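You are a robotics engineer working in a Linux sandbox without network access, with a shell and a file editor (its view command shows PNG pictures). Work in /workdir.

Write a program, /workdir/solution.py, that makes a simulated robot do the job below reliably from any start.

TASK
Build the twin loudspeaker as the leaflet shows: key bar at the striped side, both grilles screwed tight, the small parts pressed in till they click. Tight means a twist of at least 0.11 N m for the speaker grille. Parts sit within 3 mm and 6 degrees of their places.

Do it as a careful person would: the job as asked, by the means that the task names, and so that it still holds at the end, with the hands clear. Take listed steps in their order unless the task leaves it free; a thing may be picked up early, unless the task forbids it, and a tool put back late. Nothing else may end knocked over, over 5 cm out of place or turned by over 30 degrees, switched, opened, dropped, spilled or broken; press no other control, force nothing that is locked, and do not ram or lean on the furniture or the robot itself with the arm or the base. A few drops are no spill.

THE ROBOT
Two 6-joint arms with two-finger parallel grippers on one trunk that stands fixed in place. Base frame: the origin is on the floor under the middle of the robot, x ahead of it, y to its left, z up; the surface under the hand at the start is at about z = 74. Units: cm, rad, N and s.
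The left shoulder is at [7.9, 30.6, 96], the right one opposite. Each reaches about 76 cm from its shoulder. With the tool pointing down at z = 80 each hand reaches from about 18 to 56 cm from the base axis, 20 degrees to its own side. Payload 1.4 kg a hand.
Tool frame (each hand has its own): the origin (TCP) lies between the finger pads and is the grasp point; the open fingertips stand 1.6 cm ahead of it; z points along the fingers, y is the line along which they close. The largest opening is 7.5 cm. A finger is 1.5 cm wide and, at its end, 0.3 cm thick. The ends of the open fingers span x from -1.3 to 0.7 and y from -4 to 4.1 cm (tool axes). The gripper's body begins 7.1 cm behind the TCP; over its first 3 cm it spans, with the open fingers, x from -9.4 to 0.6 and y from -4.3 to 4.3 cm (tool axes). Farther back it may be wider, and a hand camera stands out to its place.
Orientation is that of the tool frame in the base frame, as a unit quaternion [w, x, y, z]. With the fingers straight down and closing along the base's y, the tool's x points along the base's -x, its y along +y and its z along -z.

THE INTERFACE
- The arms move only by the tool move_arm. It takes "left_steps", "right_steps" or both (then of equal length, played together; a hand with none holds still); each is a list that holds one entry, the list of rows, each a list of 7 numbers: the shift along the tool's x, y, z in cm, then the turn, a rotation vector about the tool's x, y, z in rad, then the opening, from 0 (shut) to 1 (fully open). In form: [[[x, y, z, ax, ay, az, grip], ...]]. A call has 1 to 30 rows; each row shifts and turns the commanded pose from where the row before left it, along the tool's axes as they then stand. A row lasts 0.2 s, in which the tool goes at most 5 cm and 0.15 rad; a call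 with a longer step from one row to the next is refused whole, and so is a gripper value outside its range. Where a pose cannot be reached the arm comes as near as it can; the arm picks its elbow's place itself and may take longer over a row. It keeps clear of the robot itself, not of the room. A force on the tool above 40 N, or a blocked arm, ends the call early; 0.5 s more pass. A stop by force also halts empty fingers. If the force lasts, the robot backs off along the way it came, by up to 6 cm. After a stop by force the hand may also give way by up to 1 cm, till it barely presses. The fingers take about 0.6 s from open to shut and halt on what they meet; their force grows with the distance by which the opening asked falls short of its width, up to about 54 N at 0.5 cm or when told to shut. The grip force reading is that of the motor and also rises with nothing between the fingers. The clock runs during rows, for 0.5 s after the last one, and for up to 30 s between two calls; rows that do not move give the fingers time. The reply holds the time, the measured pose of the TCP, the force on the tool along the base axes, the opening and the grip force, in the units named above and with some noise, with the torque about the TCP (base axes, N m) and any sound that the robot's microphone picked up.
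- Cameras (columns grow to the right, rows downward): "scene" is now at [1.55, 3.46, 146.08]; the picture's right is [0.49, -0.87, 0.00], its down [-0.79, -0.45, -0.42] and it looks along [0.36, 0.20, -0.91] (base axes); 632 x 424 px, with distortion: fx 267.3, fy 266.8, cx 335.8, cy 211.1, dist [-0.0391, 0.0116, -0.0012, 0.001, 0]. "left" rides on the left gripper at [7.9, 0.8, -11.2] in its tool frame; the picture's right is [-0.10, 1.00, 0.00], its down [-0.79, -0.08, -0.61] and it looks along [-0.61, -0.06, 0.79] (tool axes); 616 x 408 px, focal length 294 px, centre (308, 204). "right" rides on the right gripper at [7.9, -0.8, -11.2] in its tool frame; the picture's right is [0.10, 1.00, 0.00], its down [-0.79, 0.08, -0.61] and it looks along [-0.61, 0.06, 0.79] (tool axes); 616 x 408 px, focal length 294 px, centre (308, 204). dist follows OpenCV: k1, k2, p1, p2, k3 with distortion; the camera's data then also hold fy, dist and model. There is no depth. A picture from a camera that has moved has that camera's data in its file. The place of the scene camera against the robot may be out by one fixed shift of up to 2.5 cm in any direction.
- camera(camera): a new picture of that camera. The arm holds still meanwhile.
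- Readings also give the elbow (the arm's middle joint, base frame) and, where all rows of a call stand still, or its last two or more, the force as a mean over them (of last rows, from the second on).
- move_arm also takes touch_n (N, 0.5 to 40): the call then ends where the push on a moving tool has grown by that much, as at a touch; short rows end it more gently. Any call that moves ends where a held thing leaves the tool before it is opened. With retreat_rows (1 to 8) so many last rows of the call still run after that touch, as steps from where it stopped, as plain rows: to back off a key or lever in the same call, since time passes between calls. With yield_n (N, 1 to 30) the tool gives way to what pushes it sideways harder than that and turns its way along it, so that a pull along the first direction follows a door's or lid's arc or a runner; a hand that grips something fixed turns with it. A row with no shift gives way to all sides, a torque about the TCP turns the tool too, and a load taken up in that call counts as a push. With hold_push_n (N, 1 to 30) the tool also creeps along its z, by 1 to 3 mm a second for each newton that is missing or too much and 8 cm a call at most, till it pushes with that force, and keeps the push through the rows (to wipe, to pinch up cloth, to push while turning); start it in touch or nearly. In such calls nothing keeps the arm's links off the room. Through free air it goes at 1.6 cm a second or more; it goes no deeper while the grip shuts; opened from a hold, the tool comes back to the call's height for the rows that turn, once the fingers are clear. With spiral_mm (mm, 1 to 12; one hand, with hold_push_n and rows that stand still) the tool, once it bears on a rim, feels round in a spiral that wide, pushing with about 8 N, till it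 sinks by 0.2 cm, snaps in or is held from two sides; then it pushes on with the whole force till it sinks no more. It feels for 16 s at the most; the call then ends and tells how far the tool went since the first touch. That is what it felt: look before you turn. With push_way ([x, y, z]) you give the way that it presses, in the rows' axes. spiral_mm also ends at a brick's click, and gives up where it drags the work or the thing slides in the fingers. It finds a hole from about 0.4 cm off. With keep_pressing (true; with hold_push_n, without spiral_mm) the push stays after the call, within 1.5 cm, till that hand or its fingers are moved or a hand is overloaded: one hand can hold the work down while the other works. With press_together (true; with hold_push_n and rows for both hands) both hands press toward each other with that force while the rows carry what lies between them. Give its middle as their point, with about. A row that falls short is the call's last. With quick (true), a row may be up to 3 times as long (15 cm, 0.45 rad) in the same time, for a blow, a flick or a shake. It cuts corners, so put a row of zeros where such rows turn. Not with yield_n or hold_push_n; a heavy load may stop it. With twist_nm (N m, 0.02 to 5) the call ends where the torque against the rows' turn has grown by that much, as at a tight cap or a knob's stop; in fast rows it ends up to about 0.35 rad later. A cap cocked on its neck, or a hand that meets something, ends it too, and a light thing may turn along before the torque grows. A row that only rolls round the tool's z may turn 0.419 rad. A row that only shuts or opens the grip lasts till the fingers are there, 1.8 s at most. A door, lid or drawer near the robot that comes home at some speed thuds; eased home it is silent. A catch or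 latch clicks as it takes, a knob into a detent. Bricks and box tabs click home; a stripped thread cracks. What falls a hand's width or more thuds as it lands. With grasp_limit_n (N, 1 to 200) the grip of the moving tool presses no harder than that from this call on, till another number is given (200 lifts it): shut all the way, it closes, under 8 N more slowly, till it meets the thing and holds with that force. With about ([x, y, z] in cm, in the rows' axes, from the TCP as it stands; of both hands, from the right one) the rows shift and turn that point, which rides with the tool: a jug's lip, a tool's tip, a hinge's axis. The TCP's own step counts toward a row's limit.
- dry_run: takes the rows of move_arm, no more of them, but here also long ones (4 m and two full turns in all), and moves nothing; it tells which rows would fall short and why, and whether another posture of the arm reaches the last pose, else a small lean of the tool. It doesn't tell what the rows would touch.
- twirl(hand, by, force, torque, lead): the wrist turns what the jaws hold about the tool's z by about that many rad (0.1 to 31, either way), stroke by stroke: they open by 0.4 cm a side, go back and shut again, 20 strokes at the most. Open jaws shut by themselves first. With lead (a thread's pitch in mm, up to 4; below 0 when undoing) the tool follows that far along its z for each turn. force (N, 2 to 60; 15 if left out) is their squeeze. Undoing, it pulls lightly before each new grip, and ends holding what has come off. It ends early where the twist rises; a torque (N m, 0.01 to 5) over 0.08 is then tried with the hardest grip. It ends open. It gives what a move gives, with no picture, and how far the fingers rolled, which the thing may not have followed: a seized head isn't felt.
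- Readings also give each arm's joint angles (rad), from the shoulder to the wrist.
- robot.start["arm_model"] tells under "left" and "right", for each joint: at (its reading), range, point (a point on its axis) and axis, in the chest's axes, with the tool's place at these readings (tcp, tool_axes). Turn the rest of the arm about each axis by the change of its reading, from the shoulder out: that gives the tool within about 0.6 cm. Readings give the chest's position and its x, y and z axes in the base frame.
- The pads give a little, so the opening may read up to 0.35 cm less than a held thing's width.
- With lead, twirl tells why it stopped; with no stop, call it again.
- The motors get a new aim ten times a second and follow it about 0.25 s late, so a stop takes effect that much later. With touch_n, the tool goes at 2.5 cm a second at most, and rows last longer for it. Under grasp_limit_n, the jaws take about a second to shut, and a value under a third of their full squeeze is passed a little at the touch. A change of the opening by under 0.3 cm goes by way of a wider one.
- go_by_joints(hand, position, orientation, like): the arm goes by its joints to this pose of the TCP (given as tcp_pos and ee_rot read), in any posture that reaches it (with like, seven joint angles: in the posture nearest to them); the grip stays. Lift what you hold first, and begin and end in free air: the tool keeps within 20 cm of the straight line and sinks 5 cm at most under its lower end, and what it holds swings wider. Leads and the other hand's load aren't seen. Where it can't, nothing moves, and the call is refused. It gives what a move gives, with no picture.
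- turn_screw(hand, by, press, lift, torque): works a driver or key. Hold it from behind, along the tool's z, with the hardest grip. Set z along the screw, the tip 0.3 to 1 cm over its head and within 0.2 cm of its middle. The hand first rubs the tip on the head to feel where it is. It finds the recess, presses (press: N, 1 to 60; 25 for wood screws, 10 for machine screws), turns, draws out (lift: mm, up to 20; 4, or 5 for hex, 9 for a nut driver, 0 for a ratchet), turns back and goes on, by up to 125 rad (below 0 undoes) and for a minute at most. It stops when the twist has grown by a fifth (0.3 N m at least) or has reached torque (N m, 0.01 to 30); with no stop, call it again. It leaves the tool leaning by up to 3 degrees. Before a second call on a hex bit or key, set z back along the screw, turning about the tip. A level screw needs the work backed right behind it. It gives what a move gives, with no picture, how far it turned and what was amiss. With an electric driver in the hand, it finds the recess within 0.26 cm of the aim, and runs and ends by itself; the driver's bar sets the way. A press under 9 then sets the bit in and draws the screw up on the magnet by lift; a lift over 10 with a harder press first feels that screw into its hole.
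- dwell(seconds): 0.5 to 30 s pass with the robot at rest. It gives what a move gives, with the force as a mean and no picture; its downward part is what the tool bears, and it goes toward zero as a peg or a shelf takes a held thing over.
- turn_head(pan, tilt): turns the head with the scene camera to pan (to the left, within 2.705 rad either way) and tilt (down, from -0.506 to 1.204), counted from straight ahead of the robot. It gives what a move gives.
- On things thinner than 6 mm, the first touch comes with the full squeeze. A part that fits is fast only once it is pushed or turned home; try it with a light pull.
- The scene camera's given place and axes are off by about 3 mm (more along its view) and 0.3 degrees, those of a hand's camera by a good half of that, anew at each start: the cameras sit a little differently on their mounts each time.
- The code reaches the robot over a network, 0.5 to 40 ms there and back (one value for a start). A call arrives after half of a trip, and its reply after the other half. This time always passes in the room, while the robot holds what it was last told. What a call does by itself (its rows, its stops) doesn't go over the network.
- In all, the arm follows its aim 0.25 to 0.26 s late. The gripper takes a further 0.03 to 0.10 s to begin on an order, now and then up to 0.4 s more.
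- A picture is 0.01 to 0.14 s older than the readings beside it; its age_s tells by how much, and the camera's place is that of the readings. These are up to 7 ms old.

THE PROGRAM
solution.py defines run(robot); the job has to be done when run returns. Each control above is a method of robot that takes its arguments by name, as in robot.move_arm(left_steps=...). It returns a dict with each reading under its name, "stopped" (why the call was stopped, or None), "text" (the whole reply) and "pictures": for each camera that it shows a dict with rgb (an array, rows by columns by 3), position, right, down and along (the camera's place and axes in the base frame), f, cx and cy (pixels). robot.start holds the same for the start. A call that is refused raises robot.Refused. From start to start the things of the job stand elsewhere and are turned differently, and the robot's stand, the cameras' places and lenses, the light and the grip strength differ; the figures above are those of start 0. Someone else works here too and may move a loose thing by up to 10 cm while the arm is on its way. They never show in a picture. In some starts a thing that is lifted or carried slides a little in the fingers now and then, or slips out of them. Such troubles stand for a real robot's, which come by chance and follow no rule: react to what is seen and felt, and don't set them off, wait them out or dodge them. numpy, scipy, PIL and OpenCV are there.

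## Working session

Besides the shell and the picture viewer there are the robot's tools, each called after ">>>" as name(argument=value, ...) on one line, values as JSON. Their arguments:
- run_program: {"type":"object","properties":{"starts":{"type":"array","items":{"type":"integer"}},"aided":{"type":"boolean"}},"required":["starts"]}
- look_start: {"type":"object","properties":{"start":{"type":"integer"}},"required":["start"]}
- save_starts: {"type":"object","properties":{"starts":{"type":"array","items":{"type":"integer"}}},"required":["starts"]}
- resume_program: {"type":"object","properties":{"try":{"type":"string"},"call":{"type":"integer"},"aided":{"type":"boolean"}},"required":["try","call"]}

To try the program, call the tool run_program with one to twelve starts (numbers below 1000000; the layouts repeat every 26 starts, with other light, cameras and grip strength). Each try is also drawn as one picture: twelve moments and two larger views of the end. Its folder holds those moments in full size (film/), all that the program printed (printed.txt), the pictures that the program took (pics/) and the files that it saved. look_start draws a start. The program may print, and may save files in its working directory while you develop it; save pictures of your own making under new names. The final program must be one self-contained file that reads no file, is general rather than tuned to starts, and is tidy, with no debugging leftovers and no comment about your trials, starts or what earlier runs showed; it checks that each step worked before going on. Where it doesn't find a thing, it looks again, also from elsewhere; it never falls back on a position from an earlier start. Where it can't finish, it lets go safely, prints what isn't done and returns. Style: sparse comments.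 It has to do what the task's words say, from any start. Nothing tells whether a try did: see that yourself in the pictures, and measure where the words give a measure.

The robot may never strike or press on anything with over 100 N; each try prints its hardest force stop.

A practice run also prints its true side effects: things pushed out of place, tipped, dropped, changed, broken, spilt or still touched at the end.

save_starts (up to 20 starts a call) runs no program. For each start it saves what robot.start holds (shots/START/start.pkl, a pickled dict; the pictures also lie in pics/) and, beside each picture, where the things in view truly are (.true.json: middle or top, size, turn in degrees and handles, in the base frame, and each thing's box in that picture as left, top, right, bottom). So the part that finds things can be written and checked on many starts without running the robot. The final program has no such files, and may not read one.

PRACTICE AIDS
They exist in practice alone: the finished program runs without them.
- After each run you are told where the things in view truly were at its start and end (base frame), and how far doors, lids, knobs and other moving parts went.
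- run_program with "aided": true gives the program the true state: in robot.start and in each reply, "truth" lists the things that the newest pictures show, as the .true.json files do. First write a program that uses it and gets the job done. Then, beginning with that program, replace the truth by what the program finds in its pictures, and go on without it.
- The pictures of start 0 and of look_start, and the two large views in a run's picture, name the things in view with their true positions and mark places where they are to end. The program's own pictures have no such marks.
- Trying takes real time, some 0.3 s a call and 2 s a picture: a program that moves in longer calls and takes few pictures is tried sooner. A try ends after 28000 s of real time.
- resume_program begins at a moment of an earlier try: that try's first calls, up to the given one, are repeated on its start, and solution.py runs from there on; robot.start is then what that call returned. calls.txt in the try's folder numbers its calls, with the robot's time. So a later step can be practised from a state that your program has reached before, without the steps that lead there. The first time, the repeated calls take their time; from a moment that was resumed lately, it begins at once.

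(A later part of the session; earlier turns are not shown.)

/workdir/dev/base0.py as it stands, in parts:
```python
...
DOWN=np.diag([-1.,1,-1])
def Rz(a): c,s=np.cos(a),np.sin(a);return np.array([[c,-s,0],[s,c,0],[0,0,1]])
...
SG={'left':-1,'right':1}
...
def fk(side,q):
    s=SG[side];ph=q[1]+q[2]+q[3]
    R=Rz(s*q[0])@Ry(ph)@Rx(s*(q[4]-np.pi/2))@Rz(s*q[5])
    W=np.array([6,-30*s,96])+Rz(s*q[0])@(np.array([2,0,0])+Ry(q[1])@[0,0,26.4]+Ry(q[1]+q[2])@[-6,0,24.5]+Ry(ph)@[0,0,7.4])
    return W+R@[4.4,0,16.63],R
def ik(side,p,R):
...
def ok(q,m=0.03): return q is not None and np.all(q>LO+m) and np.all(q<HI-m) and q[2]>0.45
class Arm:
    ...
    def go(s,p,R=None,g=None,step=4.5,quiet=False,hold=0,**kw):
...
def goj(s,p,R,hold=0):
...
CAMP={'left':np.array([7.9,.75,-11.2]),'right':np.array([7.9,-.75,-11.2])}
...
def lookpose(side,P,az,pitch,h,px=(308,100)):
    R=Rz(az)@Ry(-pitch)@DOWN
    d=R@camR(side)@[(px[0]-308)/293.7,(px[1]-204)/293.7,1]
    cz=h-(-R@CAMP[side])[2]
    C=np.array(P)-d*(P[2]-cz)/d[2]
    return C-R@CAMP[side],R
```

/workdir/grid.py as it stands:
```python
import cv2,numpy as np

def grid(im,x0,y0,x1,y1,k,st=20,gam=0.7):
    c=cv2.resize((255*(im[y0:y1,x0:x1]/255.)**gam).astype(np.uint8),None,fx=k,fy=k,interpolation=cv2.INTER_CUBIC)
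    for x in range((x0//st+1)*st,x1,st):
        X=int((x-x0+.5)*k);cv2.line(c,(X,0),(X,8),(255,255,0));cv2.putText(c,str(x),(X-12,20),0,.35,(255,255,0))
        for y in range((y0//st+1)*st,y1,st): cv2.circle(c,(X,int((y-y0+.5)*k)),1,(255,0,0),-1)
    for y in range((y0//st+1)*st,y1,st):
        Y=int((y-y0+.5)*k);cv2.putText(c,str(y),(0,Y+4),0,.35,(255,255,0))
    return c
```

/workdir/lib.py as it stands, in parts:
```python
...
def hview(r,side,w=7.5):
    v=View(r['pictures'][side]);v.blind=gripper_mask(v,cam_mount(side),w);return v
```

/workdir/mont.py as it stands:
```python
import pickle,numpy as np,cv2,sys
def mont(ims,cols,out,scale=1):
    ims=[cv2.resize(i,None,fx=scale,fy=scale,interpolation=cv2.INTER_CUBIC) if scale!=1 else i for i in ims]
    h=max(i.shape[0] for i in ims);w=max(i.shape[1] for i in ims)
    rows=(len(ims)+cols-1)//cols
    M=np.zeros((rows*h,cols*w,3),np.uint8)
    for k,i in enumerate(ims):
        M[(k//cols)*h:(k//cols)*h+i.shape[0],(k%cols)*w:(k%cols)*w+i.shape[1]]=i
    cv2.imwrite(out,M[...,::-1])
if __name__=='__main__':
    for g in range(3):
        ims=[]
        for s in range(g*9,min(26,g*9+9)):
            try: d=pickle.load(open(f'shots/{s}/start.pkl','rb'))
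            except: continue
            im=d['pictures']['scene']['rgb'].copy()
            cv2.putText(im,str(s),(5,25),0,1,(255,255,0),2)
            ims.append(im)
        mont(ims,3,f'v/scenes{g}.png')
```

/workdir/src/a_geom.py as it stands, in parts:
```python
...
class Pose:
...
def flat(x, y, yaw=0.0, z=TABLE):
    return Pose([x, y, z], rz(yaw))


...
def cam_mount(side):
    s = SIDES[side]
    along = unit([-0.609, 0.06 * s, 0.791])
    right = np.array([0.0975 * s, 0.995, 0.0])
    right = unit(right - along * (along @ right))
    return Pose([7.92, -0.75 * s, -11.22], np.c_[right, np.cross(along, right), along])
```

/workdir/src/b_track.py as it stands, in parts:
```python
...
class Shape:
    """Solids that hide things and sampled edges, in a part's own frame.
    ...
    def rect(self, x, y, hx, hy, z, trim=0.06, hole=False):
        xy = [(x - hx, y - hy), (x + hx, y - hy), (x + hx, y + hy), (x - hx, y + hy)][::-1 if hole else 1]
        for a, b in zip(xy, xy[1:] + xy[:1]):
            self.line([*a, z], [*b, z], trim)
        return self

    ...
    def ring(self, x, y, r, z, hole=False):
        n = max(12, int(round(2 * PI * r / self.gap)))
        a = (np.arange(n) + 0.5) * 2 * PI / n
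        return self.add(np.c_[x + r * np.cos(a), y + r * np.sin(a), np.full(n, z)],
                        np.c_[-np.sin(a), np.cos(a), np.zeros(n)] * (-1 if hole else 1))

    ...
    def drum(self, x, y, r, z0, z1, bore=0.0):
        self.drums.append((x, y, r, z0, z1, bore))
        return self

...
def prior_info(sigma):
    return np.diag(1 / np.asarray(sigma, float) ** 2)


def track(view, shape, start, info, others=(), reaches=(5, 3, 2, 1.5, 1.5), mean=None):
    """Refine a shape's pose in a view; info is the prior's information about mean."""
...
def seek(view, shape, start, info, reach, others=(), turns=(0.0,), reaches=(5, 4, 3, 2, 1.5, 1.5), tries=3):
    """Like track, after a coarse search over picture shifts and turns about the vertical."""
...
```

View /workdir/v/a.png

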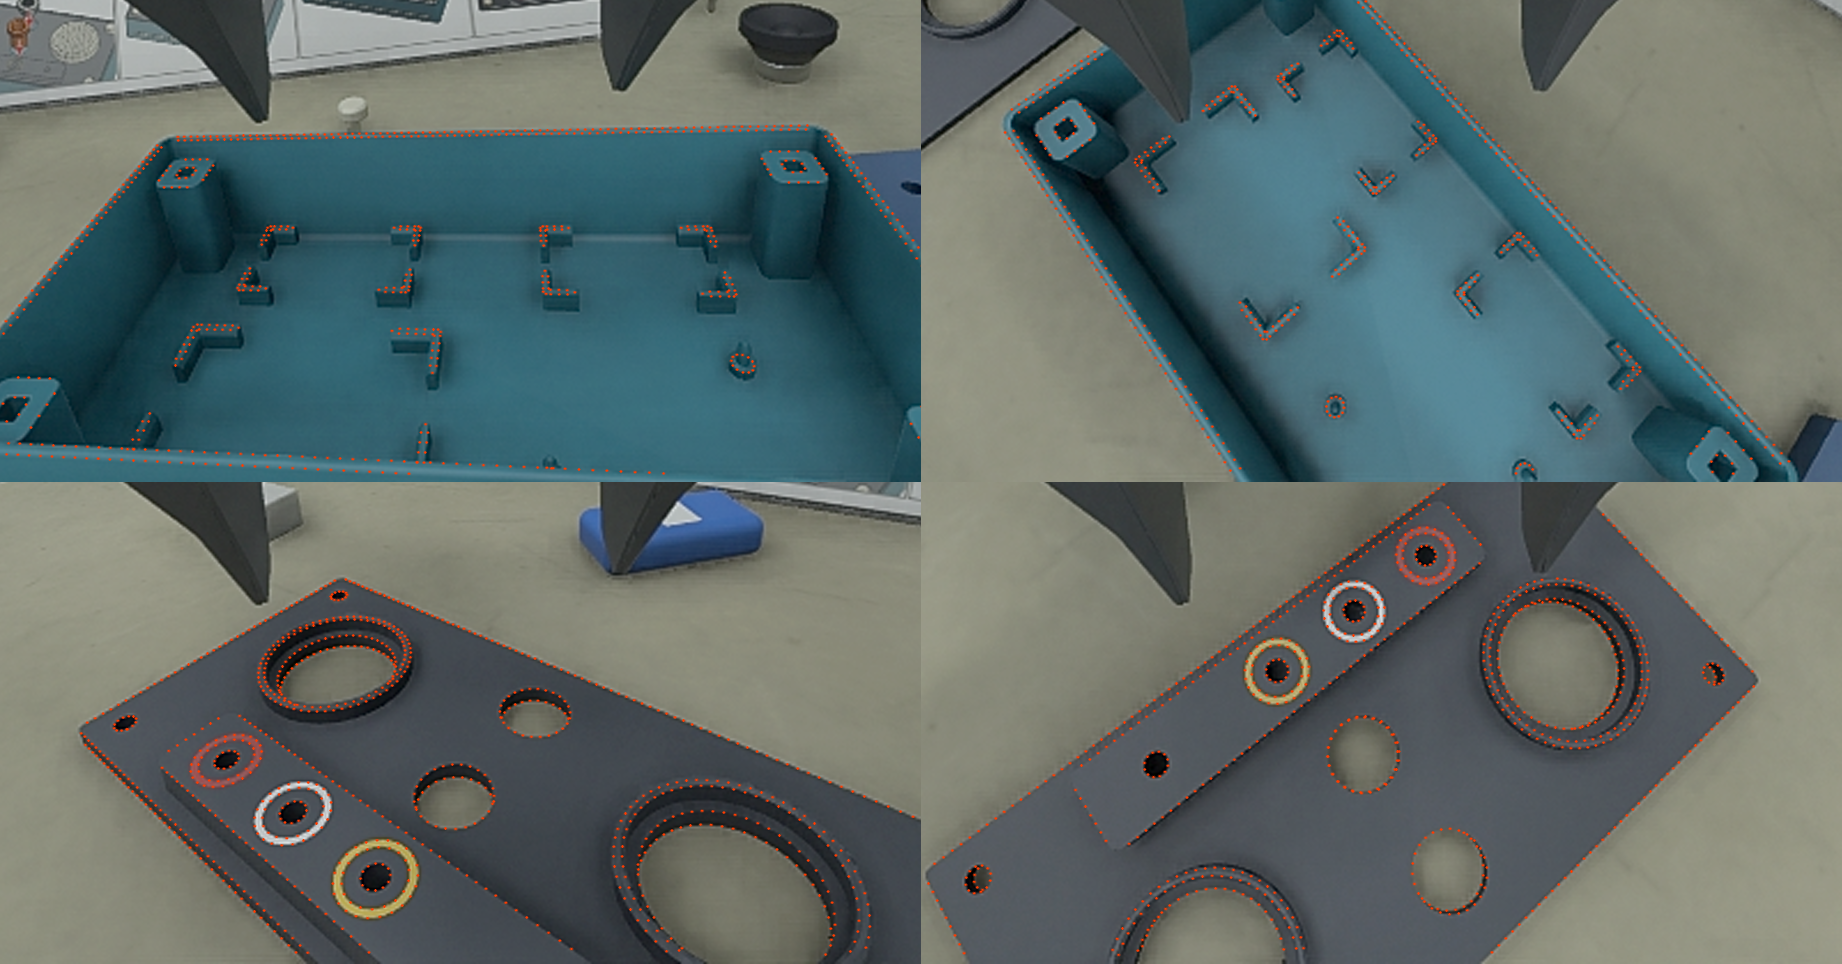

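```bash
cd /workdir; cat dev/base0.py > solution.py; cat >> solution.py <<'E'
def run(robot):
    A={s:Arm(robot,s) for s in SG}
    out=[];rng=np.random.default_rng(1)
    T={t['name']:t for t in robot.start['truth']}
    objs=[T['speaker case'],T['baffle plate']]
    for side in SG:
        a=A[side];o=A['left' if side=='right' else 'right']
        o.goj([24,-52*SG[o.side],104],Rz(-SG[o.side]*.9)@DOWN)
        n=0
        for k in range(3000):
            ob=objs[rng.integers(2)];P=np.array(ob['centre'])+[*rng.uniform(-4,4,2),0]
            az=np.arctan2(P[1]+30*SG[side],P[0]-6)+rng.uniform(-1.7,1.7)
            p,R=lookpose(side,P,az,rng.uniform(-.2,.6),rng.uniform(85,92),(308,100))
            q=ik(side,p,R)
            if not ok(q,.1) or (p+R@CAMP[side])[0]<22 or p[0]<26: continue
            q0=ik(side,a.p,a.R)
            if min(fk(side,q0+(q-q0)*u)[0][2] for u in np.linspace(0,1,9))<84.5: continue
            a.goj(p,R,hold=1)
            out.append((ob,side,a.last,robot.camera(camera=side),'far',q));n+=1
            if n in (3,9):
                for j in range(6):
                    for sg in (1,-1):
                        qq=q.copy();qq[j]+=sg*.05
                        a.go(*fk(side,qq),quiet=True);a.go(p,R,quiet=True,hold=1)
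                        out.append((ob,side,a.last,robot.camera(camera=side),f'j{j}{sg:+d}',q))
            if n>=26: break
    pickle.dump(out,open('out.pkl','wb'))
E
```

```text
(no output)
```

>>> run_program(starts=[20,25], aided=true)

```text
start 20: the program ran to its end; ended at 221 s after 250 calls; force stops 0; side effects: none; picture: runs/008_start20/film.png
truly, at the start (base frame, cm): speaker case middle [28.6, -26.1, 76.5], turned 75.0 degrees; battery pack middle [55.3, -19.3, 74.9], turned 91.0 degrees; amplifier board middle [24.9, 15.0, 74.7], turned -116.0 degrees; damping pad middle [45.0, 7.5, 75.0], turned -143.0 degrees; damping pad middle [57.2, 2.9, 75.0], turned -165.0 degrees; baffle plate middle [28.4, -1.5, 74.7], turned -34.0 degrees; speaker driver middle [33.0, -49.6, 75.5], turned 145.0 degrees; speaker driver middle [32.4, -75.7, 75.5], turned -175.0 degrees; radio module middle [21.6, -52.8, 74.7], turned -42.0 degrees; push rivet middle [50.2, -23.9, 75.0], turned -98.0 degrees; push rivet middle [43.2, -25.3, 75.0], turned 20.0 degrees; push rivet middle [39.7, -63.2, 75.0], turned 101.0 degrees; push rivet middle [51.5, -29.0, 75.0], turned -35.0 degrees; speaker grille middle [22.7, -62.2, 74.6], turned 115.0 degrees; speaker grille middle [32.1, -66.3, 74.6], turned -93.0 degrees; tweeter middle [54.0, -39.5, 75.1], turned 131.0 degrees
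truly, at the end (base frame, cm): speaker case middle [28.6, -26.1, 76.5], turned 75.0 degrees; battery pack middle [55.3, -19.3, 74.9], turned 91.0 degrees; amplifier board middle [24.9, 15.0, 74.7], turned -116.0 degrees; damping pad middle [45.0, 7.5, 75.0], turned -143.0 degrees; damping pad middle [57.2, 2.9, 75.0], turned -165.0 degrees; baffle plate middle [28.4, -1.5, 74.7], turned -34.0 degrees; speaker driver middle [33.0, -49.6, 75.5], turned 145.0 degrees; speaker driver middle [32.4, -75.7, 75.5], turned -175.0 degrees; radio module middle [21.6, -52.8, 74.7], turned -42.0 degrees; push rivet middle [50.2, -23.9, 75.0], turned -98.0 degrees; push rivet middle [43.2, -25.3, 75.0], turned 20.0 degrees; push rivet middle [39.7, -63.2, 75.0], turned 101.0 degrees; push rivet middle [51.5, -29.0, 75.0], turned -35.0 degrees; speaker grille middle [22.7, -62.2, 74.6], turned 115.0 degrees; speaker grille middle [32.1, -66.3, 74.6], turned -93.0 degrees; tweeter middle [54.0, -39.5, 75.1], turned 131.0 degrees
clock: 1.8
left_tcp_pos: [26.9, -3.98, 96.98]
left_ee_rot: [-0.001, 0.002, 1.0, -0.004]
left_force: [0.4, -0.5, -0.2]
left_ft_torque: [0.03, 0.0, 0.01]
left_gripper_width: 7.48
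left_gripper_force: 0.0
left_joint angles: [0.929, 0.614, 0.0, 1.059, 1.461, 1.564, 0.923]
left_elbow: [16.0, 16.17, 117.66]
right_tcp_pos: [25.33, -46.38, 103.31]
right_ee_rot: [0.005, 0.314, 0.949, -0.003]
right_force: [-2.9, 2.0, -2.3]
right_ft_torque: [-0.02, 0.01, 0.02]
right_gripper_width: 7.52
right_gripper_force: 0.1
right_joint angles: [-0.693, 0.105, 0.0, 1.499, 1.525, 1.573, -0.054]
right_elbow: [9.92, -32.89, 122.18]
right hand out of reach, approached as far as the arm can: row 6 (row 6: joint 4 at its end (1 is at the shoulder); short by 2.8 cm and 0.122 rad)
right joints allow a turn about the tool's z of: [2.269, -2.094]
chest position: [-0.0, -0.01, 96.0]
chest axes: [[1.0, 0.0, 0.0], [0.0, 1.0, 0.0], [0.0, 0.0, 1.0]]
head pan, tilt: [-0.391, 1.094]
clock: 102.8
left_tcp_pos: [27.41, 50.36, 102.33]
left_ee_rot: [0.004, -0.322, 0.947, -0.005]
left_force: [1.8, 2.1, 2.0]
left_ft_torque: [0.03, -0.01, -0.04]
left_gripper_width: 7.48
left_gripper_force: 0.1
left_joint angles: [-0.752, 0.274, 0.0, 1.339, 1.525, 1.559, -0.096]
left_elbow: [13.0, 36.4, 121.41]
left hand out of reach, approached as far as the arm can: row 22 (row 22: joint 4 at its end (1 is at the shoulder); short by 1.6 cm and 0.087 rad)
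right_tcp_pos: [25.42, -46.48, 103.4]
right_ee_rot: [0.006, 0.315, 0.949, -0.003]
right_force: [-0.7, 1.2, -0.8]
right_ft_torque: [0.0, -0.03, 0.01]
right_gripper_width: 7.52
right_gripper_force: 0.1
right_joint angles: [-0.695, 0.108, 0.0, 1.494, 1.527, 1.573, -0.052]
right_elbow: [9.93, -33.14, 122.07]
left joints allow a turn about the tool's z of: [2.094, -2.269]
chest position: [-0.0, -0.01, 96.0]
chest axes: [[1.0, 0.0001, 0.0], [-0.0001, 1.0, 0.0], [0.0, 0.0, 1.0]]
head pan, tilt: [-0.391, 1.094]

start 25: the program ran to its end; ended at 201 s after 250 calls; force stops 0; side effects: none; picture: runs/008_start25/film.png
truly, at the start (base frame, cm): speaker case middle [32.6, 26.8, 76.5], turned -180.0 degrees; amplifier board middle [54.8, 55.4, 74.7], turned -123.0 degrees; damping pad middle [65.6, 73.1, 75.0], turned 44.0 degrees; damping pad middle [51.8, 34.4, 75.0], turned -47.0 degrees; baffle plate middle [34.2, 62.1, 74.7], turned -61.0 degrees; speaker driver middle [26.8, 38.8, 75.5], turned 122.0 degrees; speaker driver middle [35.4, 15.5, 75.5], turned -66.0 degrees; radio module middle [49.1, -17.0, 74.7], turned 135.0 degrees; push rivet middle [47.1, 51.7, 75.0], turned -162.0 degrees; push rivet middle [57.7, 25.8, 75.0], turned -62.0 degrees; push rivet middle [35.0, -22.7, 75.0], turned 0.0 degrees; push rivet middle [51.8, 23.5, 75.0], turned 151.0 degrees; speaker grille middle [36.2, 4.5, 74.6], turned 53.0 degrees; speaker grille middle [35.4, -15.5, 74.6], turned 89.0 degrees; tweeter middle [57.4, -1.5, 75.1], turned -148.0 degrees; bass tube middle [57.9, 19.1, 75.7], turned -124.0 degrees
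truly, at the end (base frame, cm): speaker case middle [32.6, 26.8, 76.5], turned -180.0 degrees; battery pack middle [41.3, 84.2, 74.9], turned 142.0 degrees; amplifier board middle [54.8, 55.4, 74.7], turned -123.0 degrees; damping pad middle [65.6, 73.1, 75.0], turned 44.0 degrees; damping pad middle [51.8, 34.4, 75.0], turned -47.0 degrees; baffle plate middle [34.2, 62.1, 74.7], turned -61.0 degrees; speaker driver middle [26.8, 38.8, 75.5], turned 122.0 degrees; speaker driver middle [35.4, 15.5, 75.5], turned -66.0 degrees; push rivet middle [47.1, 51.7, 75.0], turned -162.0 degrees; push rivet middle [57.7, 25.8, 75.0], turned -62.0 degrees; push rivet middle [51.8, 23.5, 75.0], turned 151.0 degrees; speaker grille middle [36.2, 4.5, 74.6], turned 53.0 degrees; tweeter middle [57.4, -1.5, 75.1], turned -148.0 degrees; bass tube middle [57.9, 19.1, 75.7], turned -124.0 degrees; white button middle [47.7, 19.0, 74.8], turned -113.0 degrees; yellow button middle [46.9, 29.0, 74.8], turned -16.0 degrees
clock: 2.4
left_tcp_pos: [29.2, 26.76, 96.71]
left_ee_rot: [0.002, 0.001, 1.0, 0.004]
left_force: [-0.4, 0.0, -0.6]
left_ft_torque: [0.01, 0.03, 0.0]
left_gripper_width: 7.49
left_gripper_force: 0.0
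left_joint angles: [0.122, 0.019, 0.0, 1.855, 1.264, 1.58, 0.12]
left_elbow: [8.31, 29.63, 122.32]
right_tcp_pos: [33.52, -40.78, 102.43]
right_ee_rot: [0.001, 0.313, 0.95, -0.005]
right_force: [1.7, -0.6, 1.2]
right_ft_torque: [-0.08, -0.04, -0.05]
right_gripper_width: 7.49
right_gripper_force: 0.0
right_joint angles: [-0.403, 0.271, 0.0, 1.339, 1.529, 1.58, 0.234]
right_elbow: [14.2, -33.48, 121.35]
right hand out of reach, approached as far as the arm can: row 9 (row 9: joint 4 at its end (1 is at the shoulder); short by 2.1 cm and 0.035 rad)
right joints allow a turn about the tool's z of: [1.92, -2.443]
chest position: [0.01, -0.01, 96.01]
chest axes: [[1.0, -0.0001, 0.0], [0.0001, 1.0, 0.0], [0.0, 0.0, 1.0]]
head pan, tilt: [0.291, 1.065]
clock: 119.3
left_tcp_pos: [24.99, 50.87, 102.75]
left_ee_rot: [0.001, -0.366, 0.93, 0.005]
left_force: [-1.5, -1.6, -1.3]
left_ft_torque: [0.08, -0.03, -0.09]
left_gripper_width: 7.49
left_gripper_force: 0.1
left_joint angles: [-0.817, 0.22, 0.0, 1.389, 1.525, 1.58, -0.066]
left_elbow: [11.37, 35.91, 121.86]
left hand out of reach, approached as far as the arm can: row 19 (row 19: joint 4 at its end (1 is at the shoulder); short by 2.1 cm and 0.14 rad)
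right_tcp_pos: [33.46, -40.75, 102.57]
right_ee_rot: [0.003, 0.313, 0.95, -0.004]
right_force: [1.5, -0.1, 0.5]
right_ft_torque: [-0.04, -0.04, -0.01]
right_gripper_width: 7.49
right_gripper_force: 0.2
right_joint angles: [-0.403, 0.264, 0.0, 1.342, 1.529, 1.578, 0.232]
right_elbow: [14.46, -33.66, 121.48]
left joints allow a turn about the tool's z of: [2.094, -2.269]
chest position: [0.01, -0.01, 96.01]
chest axes: [[1.0, 0.0, 0.0], [0.0, 1.0, 0.0], [0.0, 0.0, 1.0]]
head pan, tilt: [0.291, 1.065]
```

```bash
cd /workdir; cat > src/d_parts.py <<'E'


# ---------------------------------------------------------------- the parts
# Each frame has its origin under the part's middle. The case's striped side faces -y.

POSTS = [(a * 9.9, b * 4.4) for a in (-1, 1) for b in (1, -1)]
COLLARS = [(-6.4, 1.2), (6.4, 1.2)]
KEYS = {"red": -5.0, "white": -2.2, "yellow": 0.6, "knob": 4.6}
DECK = 4.4


def case_shape(inside=True):
    S = Shape()
    for s in (1, -1):
        S.box(0, s * 5.69, 11.3, 0.11, 0, 5).box(s * 11.19, 0, 0.11, 5.8, 0, 5)
    S.pen(1, LIGHT, TEAL).rect(0, 0, 11.28, 5.78, 5, 0.4).pen(1, TEAL).rect(0, 0, 11.28, 5.78, 0, 0.4)
    S.pen(0.7, LIGHT).rect(0, 0, 11.055, 5.555, 5, 0.3, hole=True)
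    if not inside:
        return S
    for x, y in POSTS:
        S.box(x, y, 0.795, 0.795, 0.4, 4.41).pen(1, LIGHT).rect(x, y, 0.795, 0.795, 4.41, 0.25)
        S.pen(1.5, LIGHT).rect(x, y, 0.29, 0.29, 4.41, 0.05, hole=True)
    S.pen(0.7, LIGHT)
    for x, y, u, v, half in ((5, 3.8, 2.79, 1.47, 0.45), (-5, 3.8, 2.79, 1.47, 0.45), (-4.8, -1.4, 3.79, 2.13, 0.7)):
        for a in (1, -1):
            for b in (1, -1):
                for bar in ((x + a * u, y + b * (v - half + 0.09), 0.09, half),
                            (x + a * (u - half + 0.09), y + b * v, half, 0.09)):
                    S.box(*bar, 0.4, 1.31).rect(*bar, 1.31, 0.1)
    for a in (1, -1):
        S.ring(4.8 + a * 2.7, -1.4 + a * 1.7, 0.29, 0.85)
    return S


def baffle_shape(loose=True):
    S = Shape()
    holes = [(*c, 1.955) for c in COLLARS] + [(0, 3.3, 1.03), (0, -0.5, 1.03)] + [(*p, 0.32) for p in POSTS]
    S.box(0, 0, 10.94, 5.44, 0.02, 0.48, holes)
    if loose:
        S.pen(1, LIGHT, DARK).rect(0, 0, 10.94, 5.44, 0.48, 0.2).pen(1, DARK).rect(0, 0, 10.94, 5.44, 0.02, 0.2)
    for x, y, r in holes:
        S.pen(1 if r > 1 else 2, LIGHT, DARK if loose else ANY).ring(x, y, r, 0.48, hole=True)
        if loose:
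            S.pen(1, DARK).ring(x, y, r, 0.02, hole=True)
    S.pen(0.6, LIGHT)
    for x, y in COLLARS:
        S.drum(x, y, 2.495, 0.48, 0.92, 2.31).ring(x, y, 2.495, 0.92).ring(x, y, 2.31, 0.92, hole=True)
    S.box(0, -3.8, 6.6, 1.2, 0.48, 1.4).rect(0, -3.8, 6.6, 1.2, 1.4, 0.3)
    for name, x in KEYS.items():
        S.pen(2, LIGHT).ring(x, -3.8, 0.32, 1.4, hole=True)
        if name != "knob":
            S.pen(1.2, LIGHT).ring(x, -3.8, 0.72, 1.4, hole=True).ring(x, -3.8, 0.91, 1.4)
    return S
E
cat > cal1.py <<'E'
from lib import *
SH={'speaker case':case_shape(),'baffle plate':baffle_shape()}
for st in sys.argv[1:]:
    o=pickle.load(open(f'runs/008_start{st}/out.pkl','rb'));res=[]
    for ob,side,last,r,tag,qc in o:
        v=hview(r,side);p0=flat(*ob['centre'][:2],np.radians(ob['yaw']))
        if tag=='far': f=seek(v,SH[ob['name']],p0,prior_info([1,1,1,.04,.04,.1]),40,turns=np.radians([-6,-3,0,3,6]),reaches=(6,5,4,3,3,2,2,1.5,1.5))
        else: f=track(v,SH[ob['name']],f.pose,prior_info([1,1,1,.04,.04,.1]),reaches=(5,3,3,2,2,1.5,1.5))
        tool=v.told@cam_mount(side).inv
        res.append(dict(name=ob['name'],side=side,tag=tag,qc=qc,q=np.delete(last[side+'_joint angles'],2),told=v.told,p0=p0,pose=f.pose,info=f.info,match=f.match,tcp=last[side+'_tcp_pos']))
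    pickle.dump([{k:(v if not isinstance(v,Pose) else (v.p,v.R)) for k,v in d.items()} for d in res],open(f'cal{st}.pkl','wb'))
E
export OMP_NUM_THREADS=1; python3 cal1.py 20 & python3 cal1.py 25; wait; cat > cal2.py <<'E'
from lib import *
def load(st):
    D=pickle.load(open(f'cal{st}.pkl','rb'))
    for d in D:
        for k in ('told','p0','pose'): d[k]=Pose(*d[k])
    return D
if __name__=='__main__':
  D=load(20)
  for d in D:
    true_cam=d['p0']@d['pose'].inv@d['told'];M=cam_mount(d['side'])
    tt=true_cam@M.inv;rt=d['told']@M.inv
    qt=ik(d['side'],tt);qr=ik(d['side'],rt)
    if d['side']=='right' and qt is not None: print(d['name'][:6],d['tag'],'%.2f'%d['match'],d['q'],'dq',np.degrees(qt-qr),'rd',np.degrees(qr-d['q']),'cmd',np.degrees(d['qc']-d['q']).round(1))
E
python3 cal2.py
```

```text
speake far 0.80 [ 0.05 -0.19  2.29  0.83  1.3  -0.9 ] dq [ 0.9  -1.1   0.61 -0.76  1.87  1.28] rd [ 0.32 -0.09 -0.02 -0.06  0.09  0.16] cmd [ 0.5 -0.4  0.6 -0.6 -0.  -0.2]
baffle far 0.82 [ 0.93  0.71  1.33  1.1   1.56 -0.01] dq [ 1.06  0.22  0.21 -1.27  2.5   1.26] rd [ 0.07  0.11 -0.34  0.33  0.12  0.07] cmd [ 0.2  1.4 -0.8  0.4  0.7  0.2]
baffle far 0.82 [ 0.87  0.42  1.65  1.06  1.54 -1.03] dq [ 1.5  -0.23  0.77 -1.28  2.5   1.66] rd [ 0.18  0.14 -0.22  0.15  0.01  0.07] cmd [ 0.2 -0.7  1.1 -0.7 -0.4 -0.2]
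baffle j0+1 0.77 [ 0.87  0.41  1.66  1.05  1.53 -1.04] dq [ 1.48 -0.29  0.85 -1.36  2.46  1.63] rd [ 0.21  0.11 -0.29  0.22  0.13  0.08] cmd [ 0.3 -0.3  0.5 -0.4  0.1  0.2]
baffle j0-1 0.76 [ 0.87  0.41  1.66  1.05  1.53 -1.04] dq [ 1.25 -0.45  1.04 -1.47  2.49  1.67] rd [ 0.09  0.16 -0.29  0.21  0.13  0.09] cmd [ 0.5 -0.3  0.5 -0.4  0.1  0.3]
baffle j1+1 0.76 [ 0.87  0.41  1.67  1.05  1.53 -1.04] dq [ 1.26 -0.34  0.91 -1.39  2.45  1.65] rd [ 0.11  0.15 -0.25  0.11  0.11  0.08] cmd [ 0.5 -0.3  0.2 -0.3  0.2  0.3]
baffle j1-1 0.76 [ 0.87  0.39  1.67  1.05  1.53 -1.04] dq [ 1.3  -0.37  0.89 -1.37  2.48  1.68] rd [ 0.13  0.2  -0.3   0.21  0.07  0.03] cmd [ 0.5  1.1  0.2 -0.2  0.2  0.3]
baffle j2+1 0.77 [ 0.87  0.39  1.67  1.05  1.53 -1.04] dq [ 1.24 -0.4   0.96 -1.38  2.44  1.68] rd [ 0.15  0.18 -0.29  0.14  0.12  0.06] cmd [ 0.4  0.7  0.  -0.4  0.2  0.3]
baffle j2-1 0.76 [ 0.87  0.4   1.66  1.05  1.53 -1.04] dq [ 1.35 -0.34  0.76 -1.25  2.51  1.68] rd [ 0.1   0.1  -0.17  0.13  0.09  0.07] cmd [ 0.5  0.4  0.8 -0.4  0.3  0.3]
baffle j3+1 0.77 [ 0.87  0.4   1.66  1.05  1.53 -1.04] dq [ 1.31 -0.4   0.95 -1.38  2.49  1.64] rd [ 0.13  0.17 -0.21  0.17  0.09  0.09] cmd [ 0.5  0.5  0.4 -0.5  0.3  0.3]
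baffle j3-1 0.76 [ 0.87  0.4   1.67  1.04  1.53 -1.04] dq [ 1.24 -0.36  0.9  -1.35  2.45  1.63] rd [ 0.22  0.22 -0.34  0.16  0.1   0.06] cmd [0.4 0.5 0.3 0.1 0.2 0.2]
baffle j4+1 0.76 [ 0.87  0.4   1.67  1.05  1.54 -1.04] dq [ 1.27 -0.43  1.02 -1.47  2.54  1.64] rd [ 0.19  0.12 -0.33  0.19  0.01  0.18] cmd [ 0.4  0.4  0.3 -0.3 -0.1  0.3]
baffle j4-1 0.77 [ 0.87  0.4   1.67  1.05  1.52 -1.04] dq [ 1.32 -0.49  1.04 -1.45  2.42  1.69] rd [ 0.16  0.16 -0.3   0.22  0.09  0.13] cmd [ 0.4  0.4  0.3 -0.4  0.6  0.3]
baffle j5+1 0.76 [ 0.87  0.4   1.67  1.05  1.53 -1.03] dq [ 1.23 -0.34  0.89 -1.35  2.4   1.65] rd [ 0.23  0.09 -0.31  0.21  0.07  0.14] cmd [ 0.4  0.4  0.2 -0.1  0.4 -0.2]
baffle j5-1 0.76 [ 0.87  0.4   1.67  1.05  1.53 -1.04] dq [ 1.35 -0.42  0.97 -1.42  2.47  1.59] rd [ 0.19  0.11 -0.32  0.16  0.11  0.18] cmd [ 0.4  0.4  0.2 -0.3  0.4  0.4]
baffle far 0.89 [0.68 0.55 1.65 1.04 1.46 0.88] dq [ 0.86 -0.15  0.47 -1.37  2.72  1.08] rd [ 0.1   0.11 -0.28  0.23  0.04  0.04] cmd [ 0.   0.7  0.  -0.6 -0.2  0.6]
baffle far 0.80 [ 0.61  0.16  1.92  0.86  1.16 -1.07] dq [ 1.44 -0.77  0.85 -1.22  2.6   1.52] rd [ 0.24  0.11 -0.15  0.04  0.17  0.13] cmd [ 0.4 -0.7  0.9 -0.9  0.1 -0. ]
baffle far 0.77 [ 0.47  0.05  2.25  0.7   1.03 -1.29] dq [ 1.45 -1.2   1.03 -1.29  2.53  1.75] rd [ 0.35  0.   -0.11 -0.01  0.15  0.28] cmd [ 0.4 -0.5  0.9 -0.9  0.   0.1]
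speake far 0.82 [ 0.39  0.03  2.2   0.94  1.58 -0.89] dq [ 1.38 -0.86  0.81 -1.26  1.8   1.34] rd [ 0.36  0.01 -0.18  0.11  0.08  0.23] cmd [ 0.1 -0.3 -0.1 -0.1  0.6  0.3]
baffle far 0.78 [ 0.91  0.48  1.63  1.05  1.39 -1.72] dq [ 1.15 -0.65  1.34 -1.58  2.57  1.58] rd [ 0.19  0.12 -0.26  0.14  0.09  0.18] cmd [ 0.5  0.9 -0.4  0.1 -0.  -0.1]
speake far 0.79 [ 0.24 -0.14  2.23  1.02  1.77  1.42] dq [ 0.65 -1.11  0.73 -0.96  1.97  0.59] rd [ 0.22 -0.08 -0.11  0.21  0.14  0.24] cmd [ 0.4 -0.1  0.4 -0.3  0.8  0.4]
speake j0+1 0.80 [ 0.25 -0.14  2.23  1.02  1.78  1.42] dq [ 0.8  -1.19  0.79 -0.97  2.14  0.8 ] rd [ 0.23 -0.05 -0.11  0.19  0.12  0.17] cmd [ 0.3 -0.1  0.4 -0.3  0.5  0.3]
speake j0-1 0.81 [ 0.24 -0.14  2.23  1.03  1.78  1.42] dq [ 0.47 -1.14  0.8  -1.04  2.13  0.74] rd [ 0.19 -0.09 -0.13  0.22  0.13  0.21] cmd [ 0.7 -0.1  0.4 -0.3  0.5  0.3]
speake j1+1 0.81 [ 0.24 -0.14  2.23  1.03  1.78  1.43] dq [ 0.62 -1.16  0.83 -1.05  2.11  0.79] rd [ 0.2  -0.11 -0.13  0.21  0.19  0.12] cmd [ 0.4 -0.4  0.4 -0.3  0.5 -0.1]
speake j1-1 0.80 [ 0.24 -0.15  2.23  1.03  1.78  1.43] dq [ 0.6  -1.23  0.8  -0.99  2.11  0.73] rd [ 0.27 -0.02 -0.1   0.17  0.08  0.14] cmd [ 0.5  0.4  0.4 -0.3  0.4  0. ]
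speake j2+1 0.80 [ 0.24 -0.14  2.24  1.03  1.78  1.43] dq [ 0.61 -1.19  0.87 -1.08  2.14  0.71] rd [ 0.19 -0.06 -0.18  0.2   0.17  0.16] cmd [ 0.4  0.1 -0.3 -0.3  0.5  0. ]
speake j2-1 0.81 [ 0.24 -0.14  2.23  1.02  1.78  1.43] dq [ 0.72 -1.16  0.8  -0.99  2.15  0.85] rd [ 0.22 -0.04 -0.04  0.19  0.09  0.18] cmd [ 0.5  0.1  0.5 -0.3  0.4  0. ]
speake j3+1 0.81 [ 0.24 -0.14  2.23  1.03  1.78  1.42] dq [ 0.73 -1.13  0.76 -0.97  2.17  0.85] rd [ 0.21 -0.04 -0.09  0.18  0.19  0.15] cmd [ 0.5  0.1  0.4 -0.6  0.5  0.2]
speake j3-1 0.80 [ 0.24 -0.14  2.23  1.02  1.78  1.42] dq [ 0.75 -1.11  0.74 -1.01  2.21  0.89] rd [ 0.21 -0.06 -0.06  0.16  0.12  0.16] cmd [ 0.5  0.1  0.4 -0.2  0.4  0.2]
speake j4+1 0.80 [ 0.24 -0.14  2.23  1.02  1.79  1.42] dq [ 0.68 -1.2   0.78 -0.96  2.21  0.84] rd [ 0.22 -0.08 -0.12  0.16  0.14  0.18] cmd [ 0.4 -0.   0.4 -0.3 -0.   0.2]
speake j4-1 0.80 [ 0.24 -0.14  2.23  1.03  1.78  1.42] dq [ 0.67 -1.13  0.76 -1.01  2.06  0.77] rd [ 0.2  -0.14 -0.08  0.18  0.21  0.18] cmd [ 0.5 -0.   0.4 -0.3  0.6  0.2]
speake j5+1 0.81 [ 0.24 -0.14  2.23  1.03  1.78  1.42] dq [ 0.68 -1.15  0.77 -1.03  2.14  0.8 ] rd [ 0.18 -0.13 -0.08  0.2   0.14  0.15] cmd [ 0.4 -0.   0.4 -0.3  0.5  0.3]
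speake j5-1 0.80 [ 0.24 -0.14  2.23  1.03  1.78  1.42] dq [ 0.67 -1.11  0.78 -1.04  2.13  0.71] rd [ 0.18 -0.18 -0.07  0.21  0.09  0.19] cmd [ 0.5 -0.   0.4 -0.3  0.4  0.4]
baffle far 0.81 [0.67 0.69 1.29 1.23 1.5  0.71] dq [ 0.61 -0.05  0.31 -1.37  2.55  1.09] rd [ 0.1   0.17 -0.37  0.26  0.13 -0.02] cmd [ 0.5  1.  -0.3  0.1 -0.2  0. ]
baffle far 0.77 [ 0.64  0.35  1.87  0.86  1.22 -1.34] dq [ 1.42 -0.76  1.1  -1.45  2.54  1.59] rd [ 0.17  0.07 -0.2   0.12  0.09  0.14] cmd [ 0.2 -0.6  0.8 -1.  -0.3 -0.1]
baffle far 0.82 [ 0.97  0.33  1.88  0.94  1.47 -1.5 ] dq [ 1.34 -0.44  1.07 -1.4   2.47  1.72] rd [ 0.11  0.21 -0.23  0.14  0.04  0.13] cmd [ 0.4 -0.1 -0.  -0.2  0.5  0. ]
baffle far 0.70 [ 0.46  0.38  1.62  1.22  1.11 -1.75] dq [ 1.25 -1.15  1.38 -1.72  2.28  1.55] rd [ 0.15 -0.01 -0.14  0.07  0.06  0.12] cmd [ 0.4  0.3  0.2 -0.3 -0.2  0.2]
baffle far 0.86 [0.83 0.58 1.36 1.18 1.61 1.36] dq [ 0.67 -0.    0.43 -1.05  2.73  1.07] rd [ 0.11  0.04 -0.31  0.27  0.05  0.08] cmd [ 0.6  0.9 -0.2 -0.2  0.7  0.5]
speake far 0.82 [ 0.16  0.07  2.18  0.83  1.51 -0.74] dq [ 1.25 -0.85  0.71 -1.06  1.85  1.29] rd [ 0.18 -0.07  0.01  0.08  0.11  0.16] cmd [ 0.3 -0.4  0.8 -0.8  0.   0.2]
speake far 0.89 [-0.03  0.29  1.92  1.04  1.52  0.41] dq [ 0.82 -0.47  0.42 -1.4   1.78  0.78] rd [ 0.18 -0.11 -0.12  0.08  0.1   0.08] cmd [ 0.3  0.4 -0.1 -0.1  0.5  0.4]
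speake far 0.88 [ 0.27  0.29  1.89  1.11  1.59 -0.21] dq [ 0.74 -0.48  0.43 -1.43  1.64  0.95] rd [ 0.16  0.   -0.06  0.03  0.05  0.11] cmd [ 0.8 -0.6  0.2 -0.3  0.7  0.3]
speake far 0.75 [ 0.33  0.1   2.05  0.99  1.55 -1.14] dq [ 1.01 -1.33  1.25 -1.29  1.75  1.43] rd [ 0.24  0.01 -0.06  0.06  0.12  0.16] cmd [ 0.7 -0.4  0.5 -0.4 -0.   0.2]
baffle far 0.69 [ 0.85  0.42  1.59  1.12  1.57 -1.01] dq [ 1.35 -0.39  0.97 -1.47  2.3   1.55] rd [ 0.21  0.1  -0.26  0.12  0.07  0.14] cmd [ 0.4  0.8 -0.6  0.4  0.5  0.3]
baffle far 0.84 [0.65 0.61 1.48 1.08 1.39 1.36] dq [ 0.73 -0.41  0.93 -1.43  2.66  0.86] rd [ 0.03  0.03 -0.29  0.2   0.06  0.07] cmd [ 0.1  1.1 -0.5 -0.3 -0.2  0.5]
speake far 0.81 [0.11 0.   2.13 0.94 1.67 0.98] dq [ 0.75 -0.13  0.   -0.67  2.06  0.96] rd [ 0.14 -0.13 -0.08  0.11  0.13  0.14] cmd [ 0.4 -0.4  0.5 -0.4  0.8 -0.1]
speake far 0.82 [ 0.52  0.12  2.01  1.14  1.63 -0.43] dq [ 0.96 -0.88  0.78 -1.52  1.88  1.24] rd [ 0.2   0.13 -0.2   0.09  0.05  0.16] cmd [ 0.8  0.6  0.  -0.3 -0.1  0.3]
baffle far 0.78 [0.91 0.55 1.43 1.17 1.73 1.71] dq [ 0.66 -0.17  0.74 -1.15  2.69  1.1 ] rd [ 0.08  0.06 -0.26  0.27  0.15  0.06] cmd [ 0.7  1.1 -0.5  0.1  0.9  0.5]
baffle far 0.82 [ 0.73  0.17  2.2   0.51  1.06 -1.04] dq [ 1.4  -0.71  0.9  -1.3   2.76  1.5 ] rd [ 0.15  0.01 -0.16  0.03  0.16  0.13] cmd [ 0.2 -0.1  0.5 -1.1 -0.1 -0.2]
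speake far 0.81 [ 0.15 -0.01  2.35  0.74  1.51 -0.69] dq [ 1.26 -0.84  0.53 -0.91  1.7   1.27] rd [ 0.25 -0.07  0.01  0.1   0.13  0.18] cmd [ 0.6 -0.3  0.8 -0.3  0.7  0.8]
speake far 0.82 [ 0.29 -0.03  2.16  1.06  1.76  1.77] dq [ 0.45 -0.82  0.59 -0.89  2.09  0.74] rd [ 0.17 -0.07 -0.05  0.24  0.07  0.14] cmd [ 1.  -0.1 -0.3  0.2  0.7  0.9]
```

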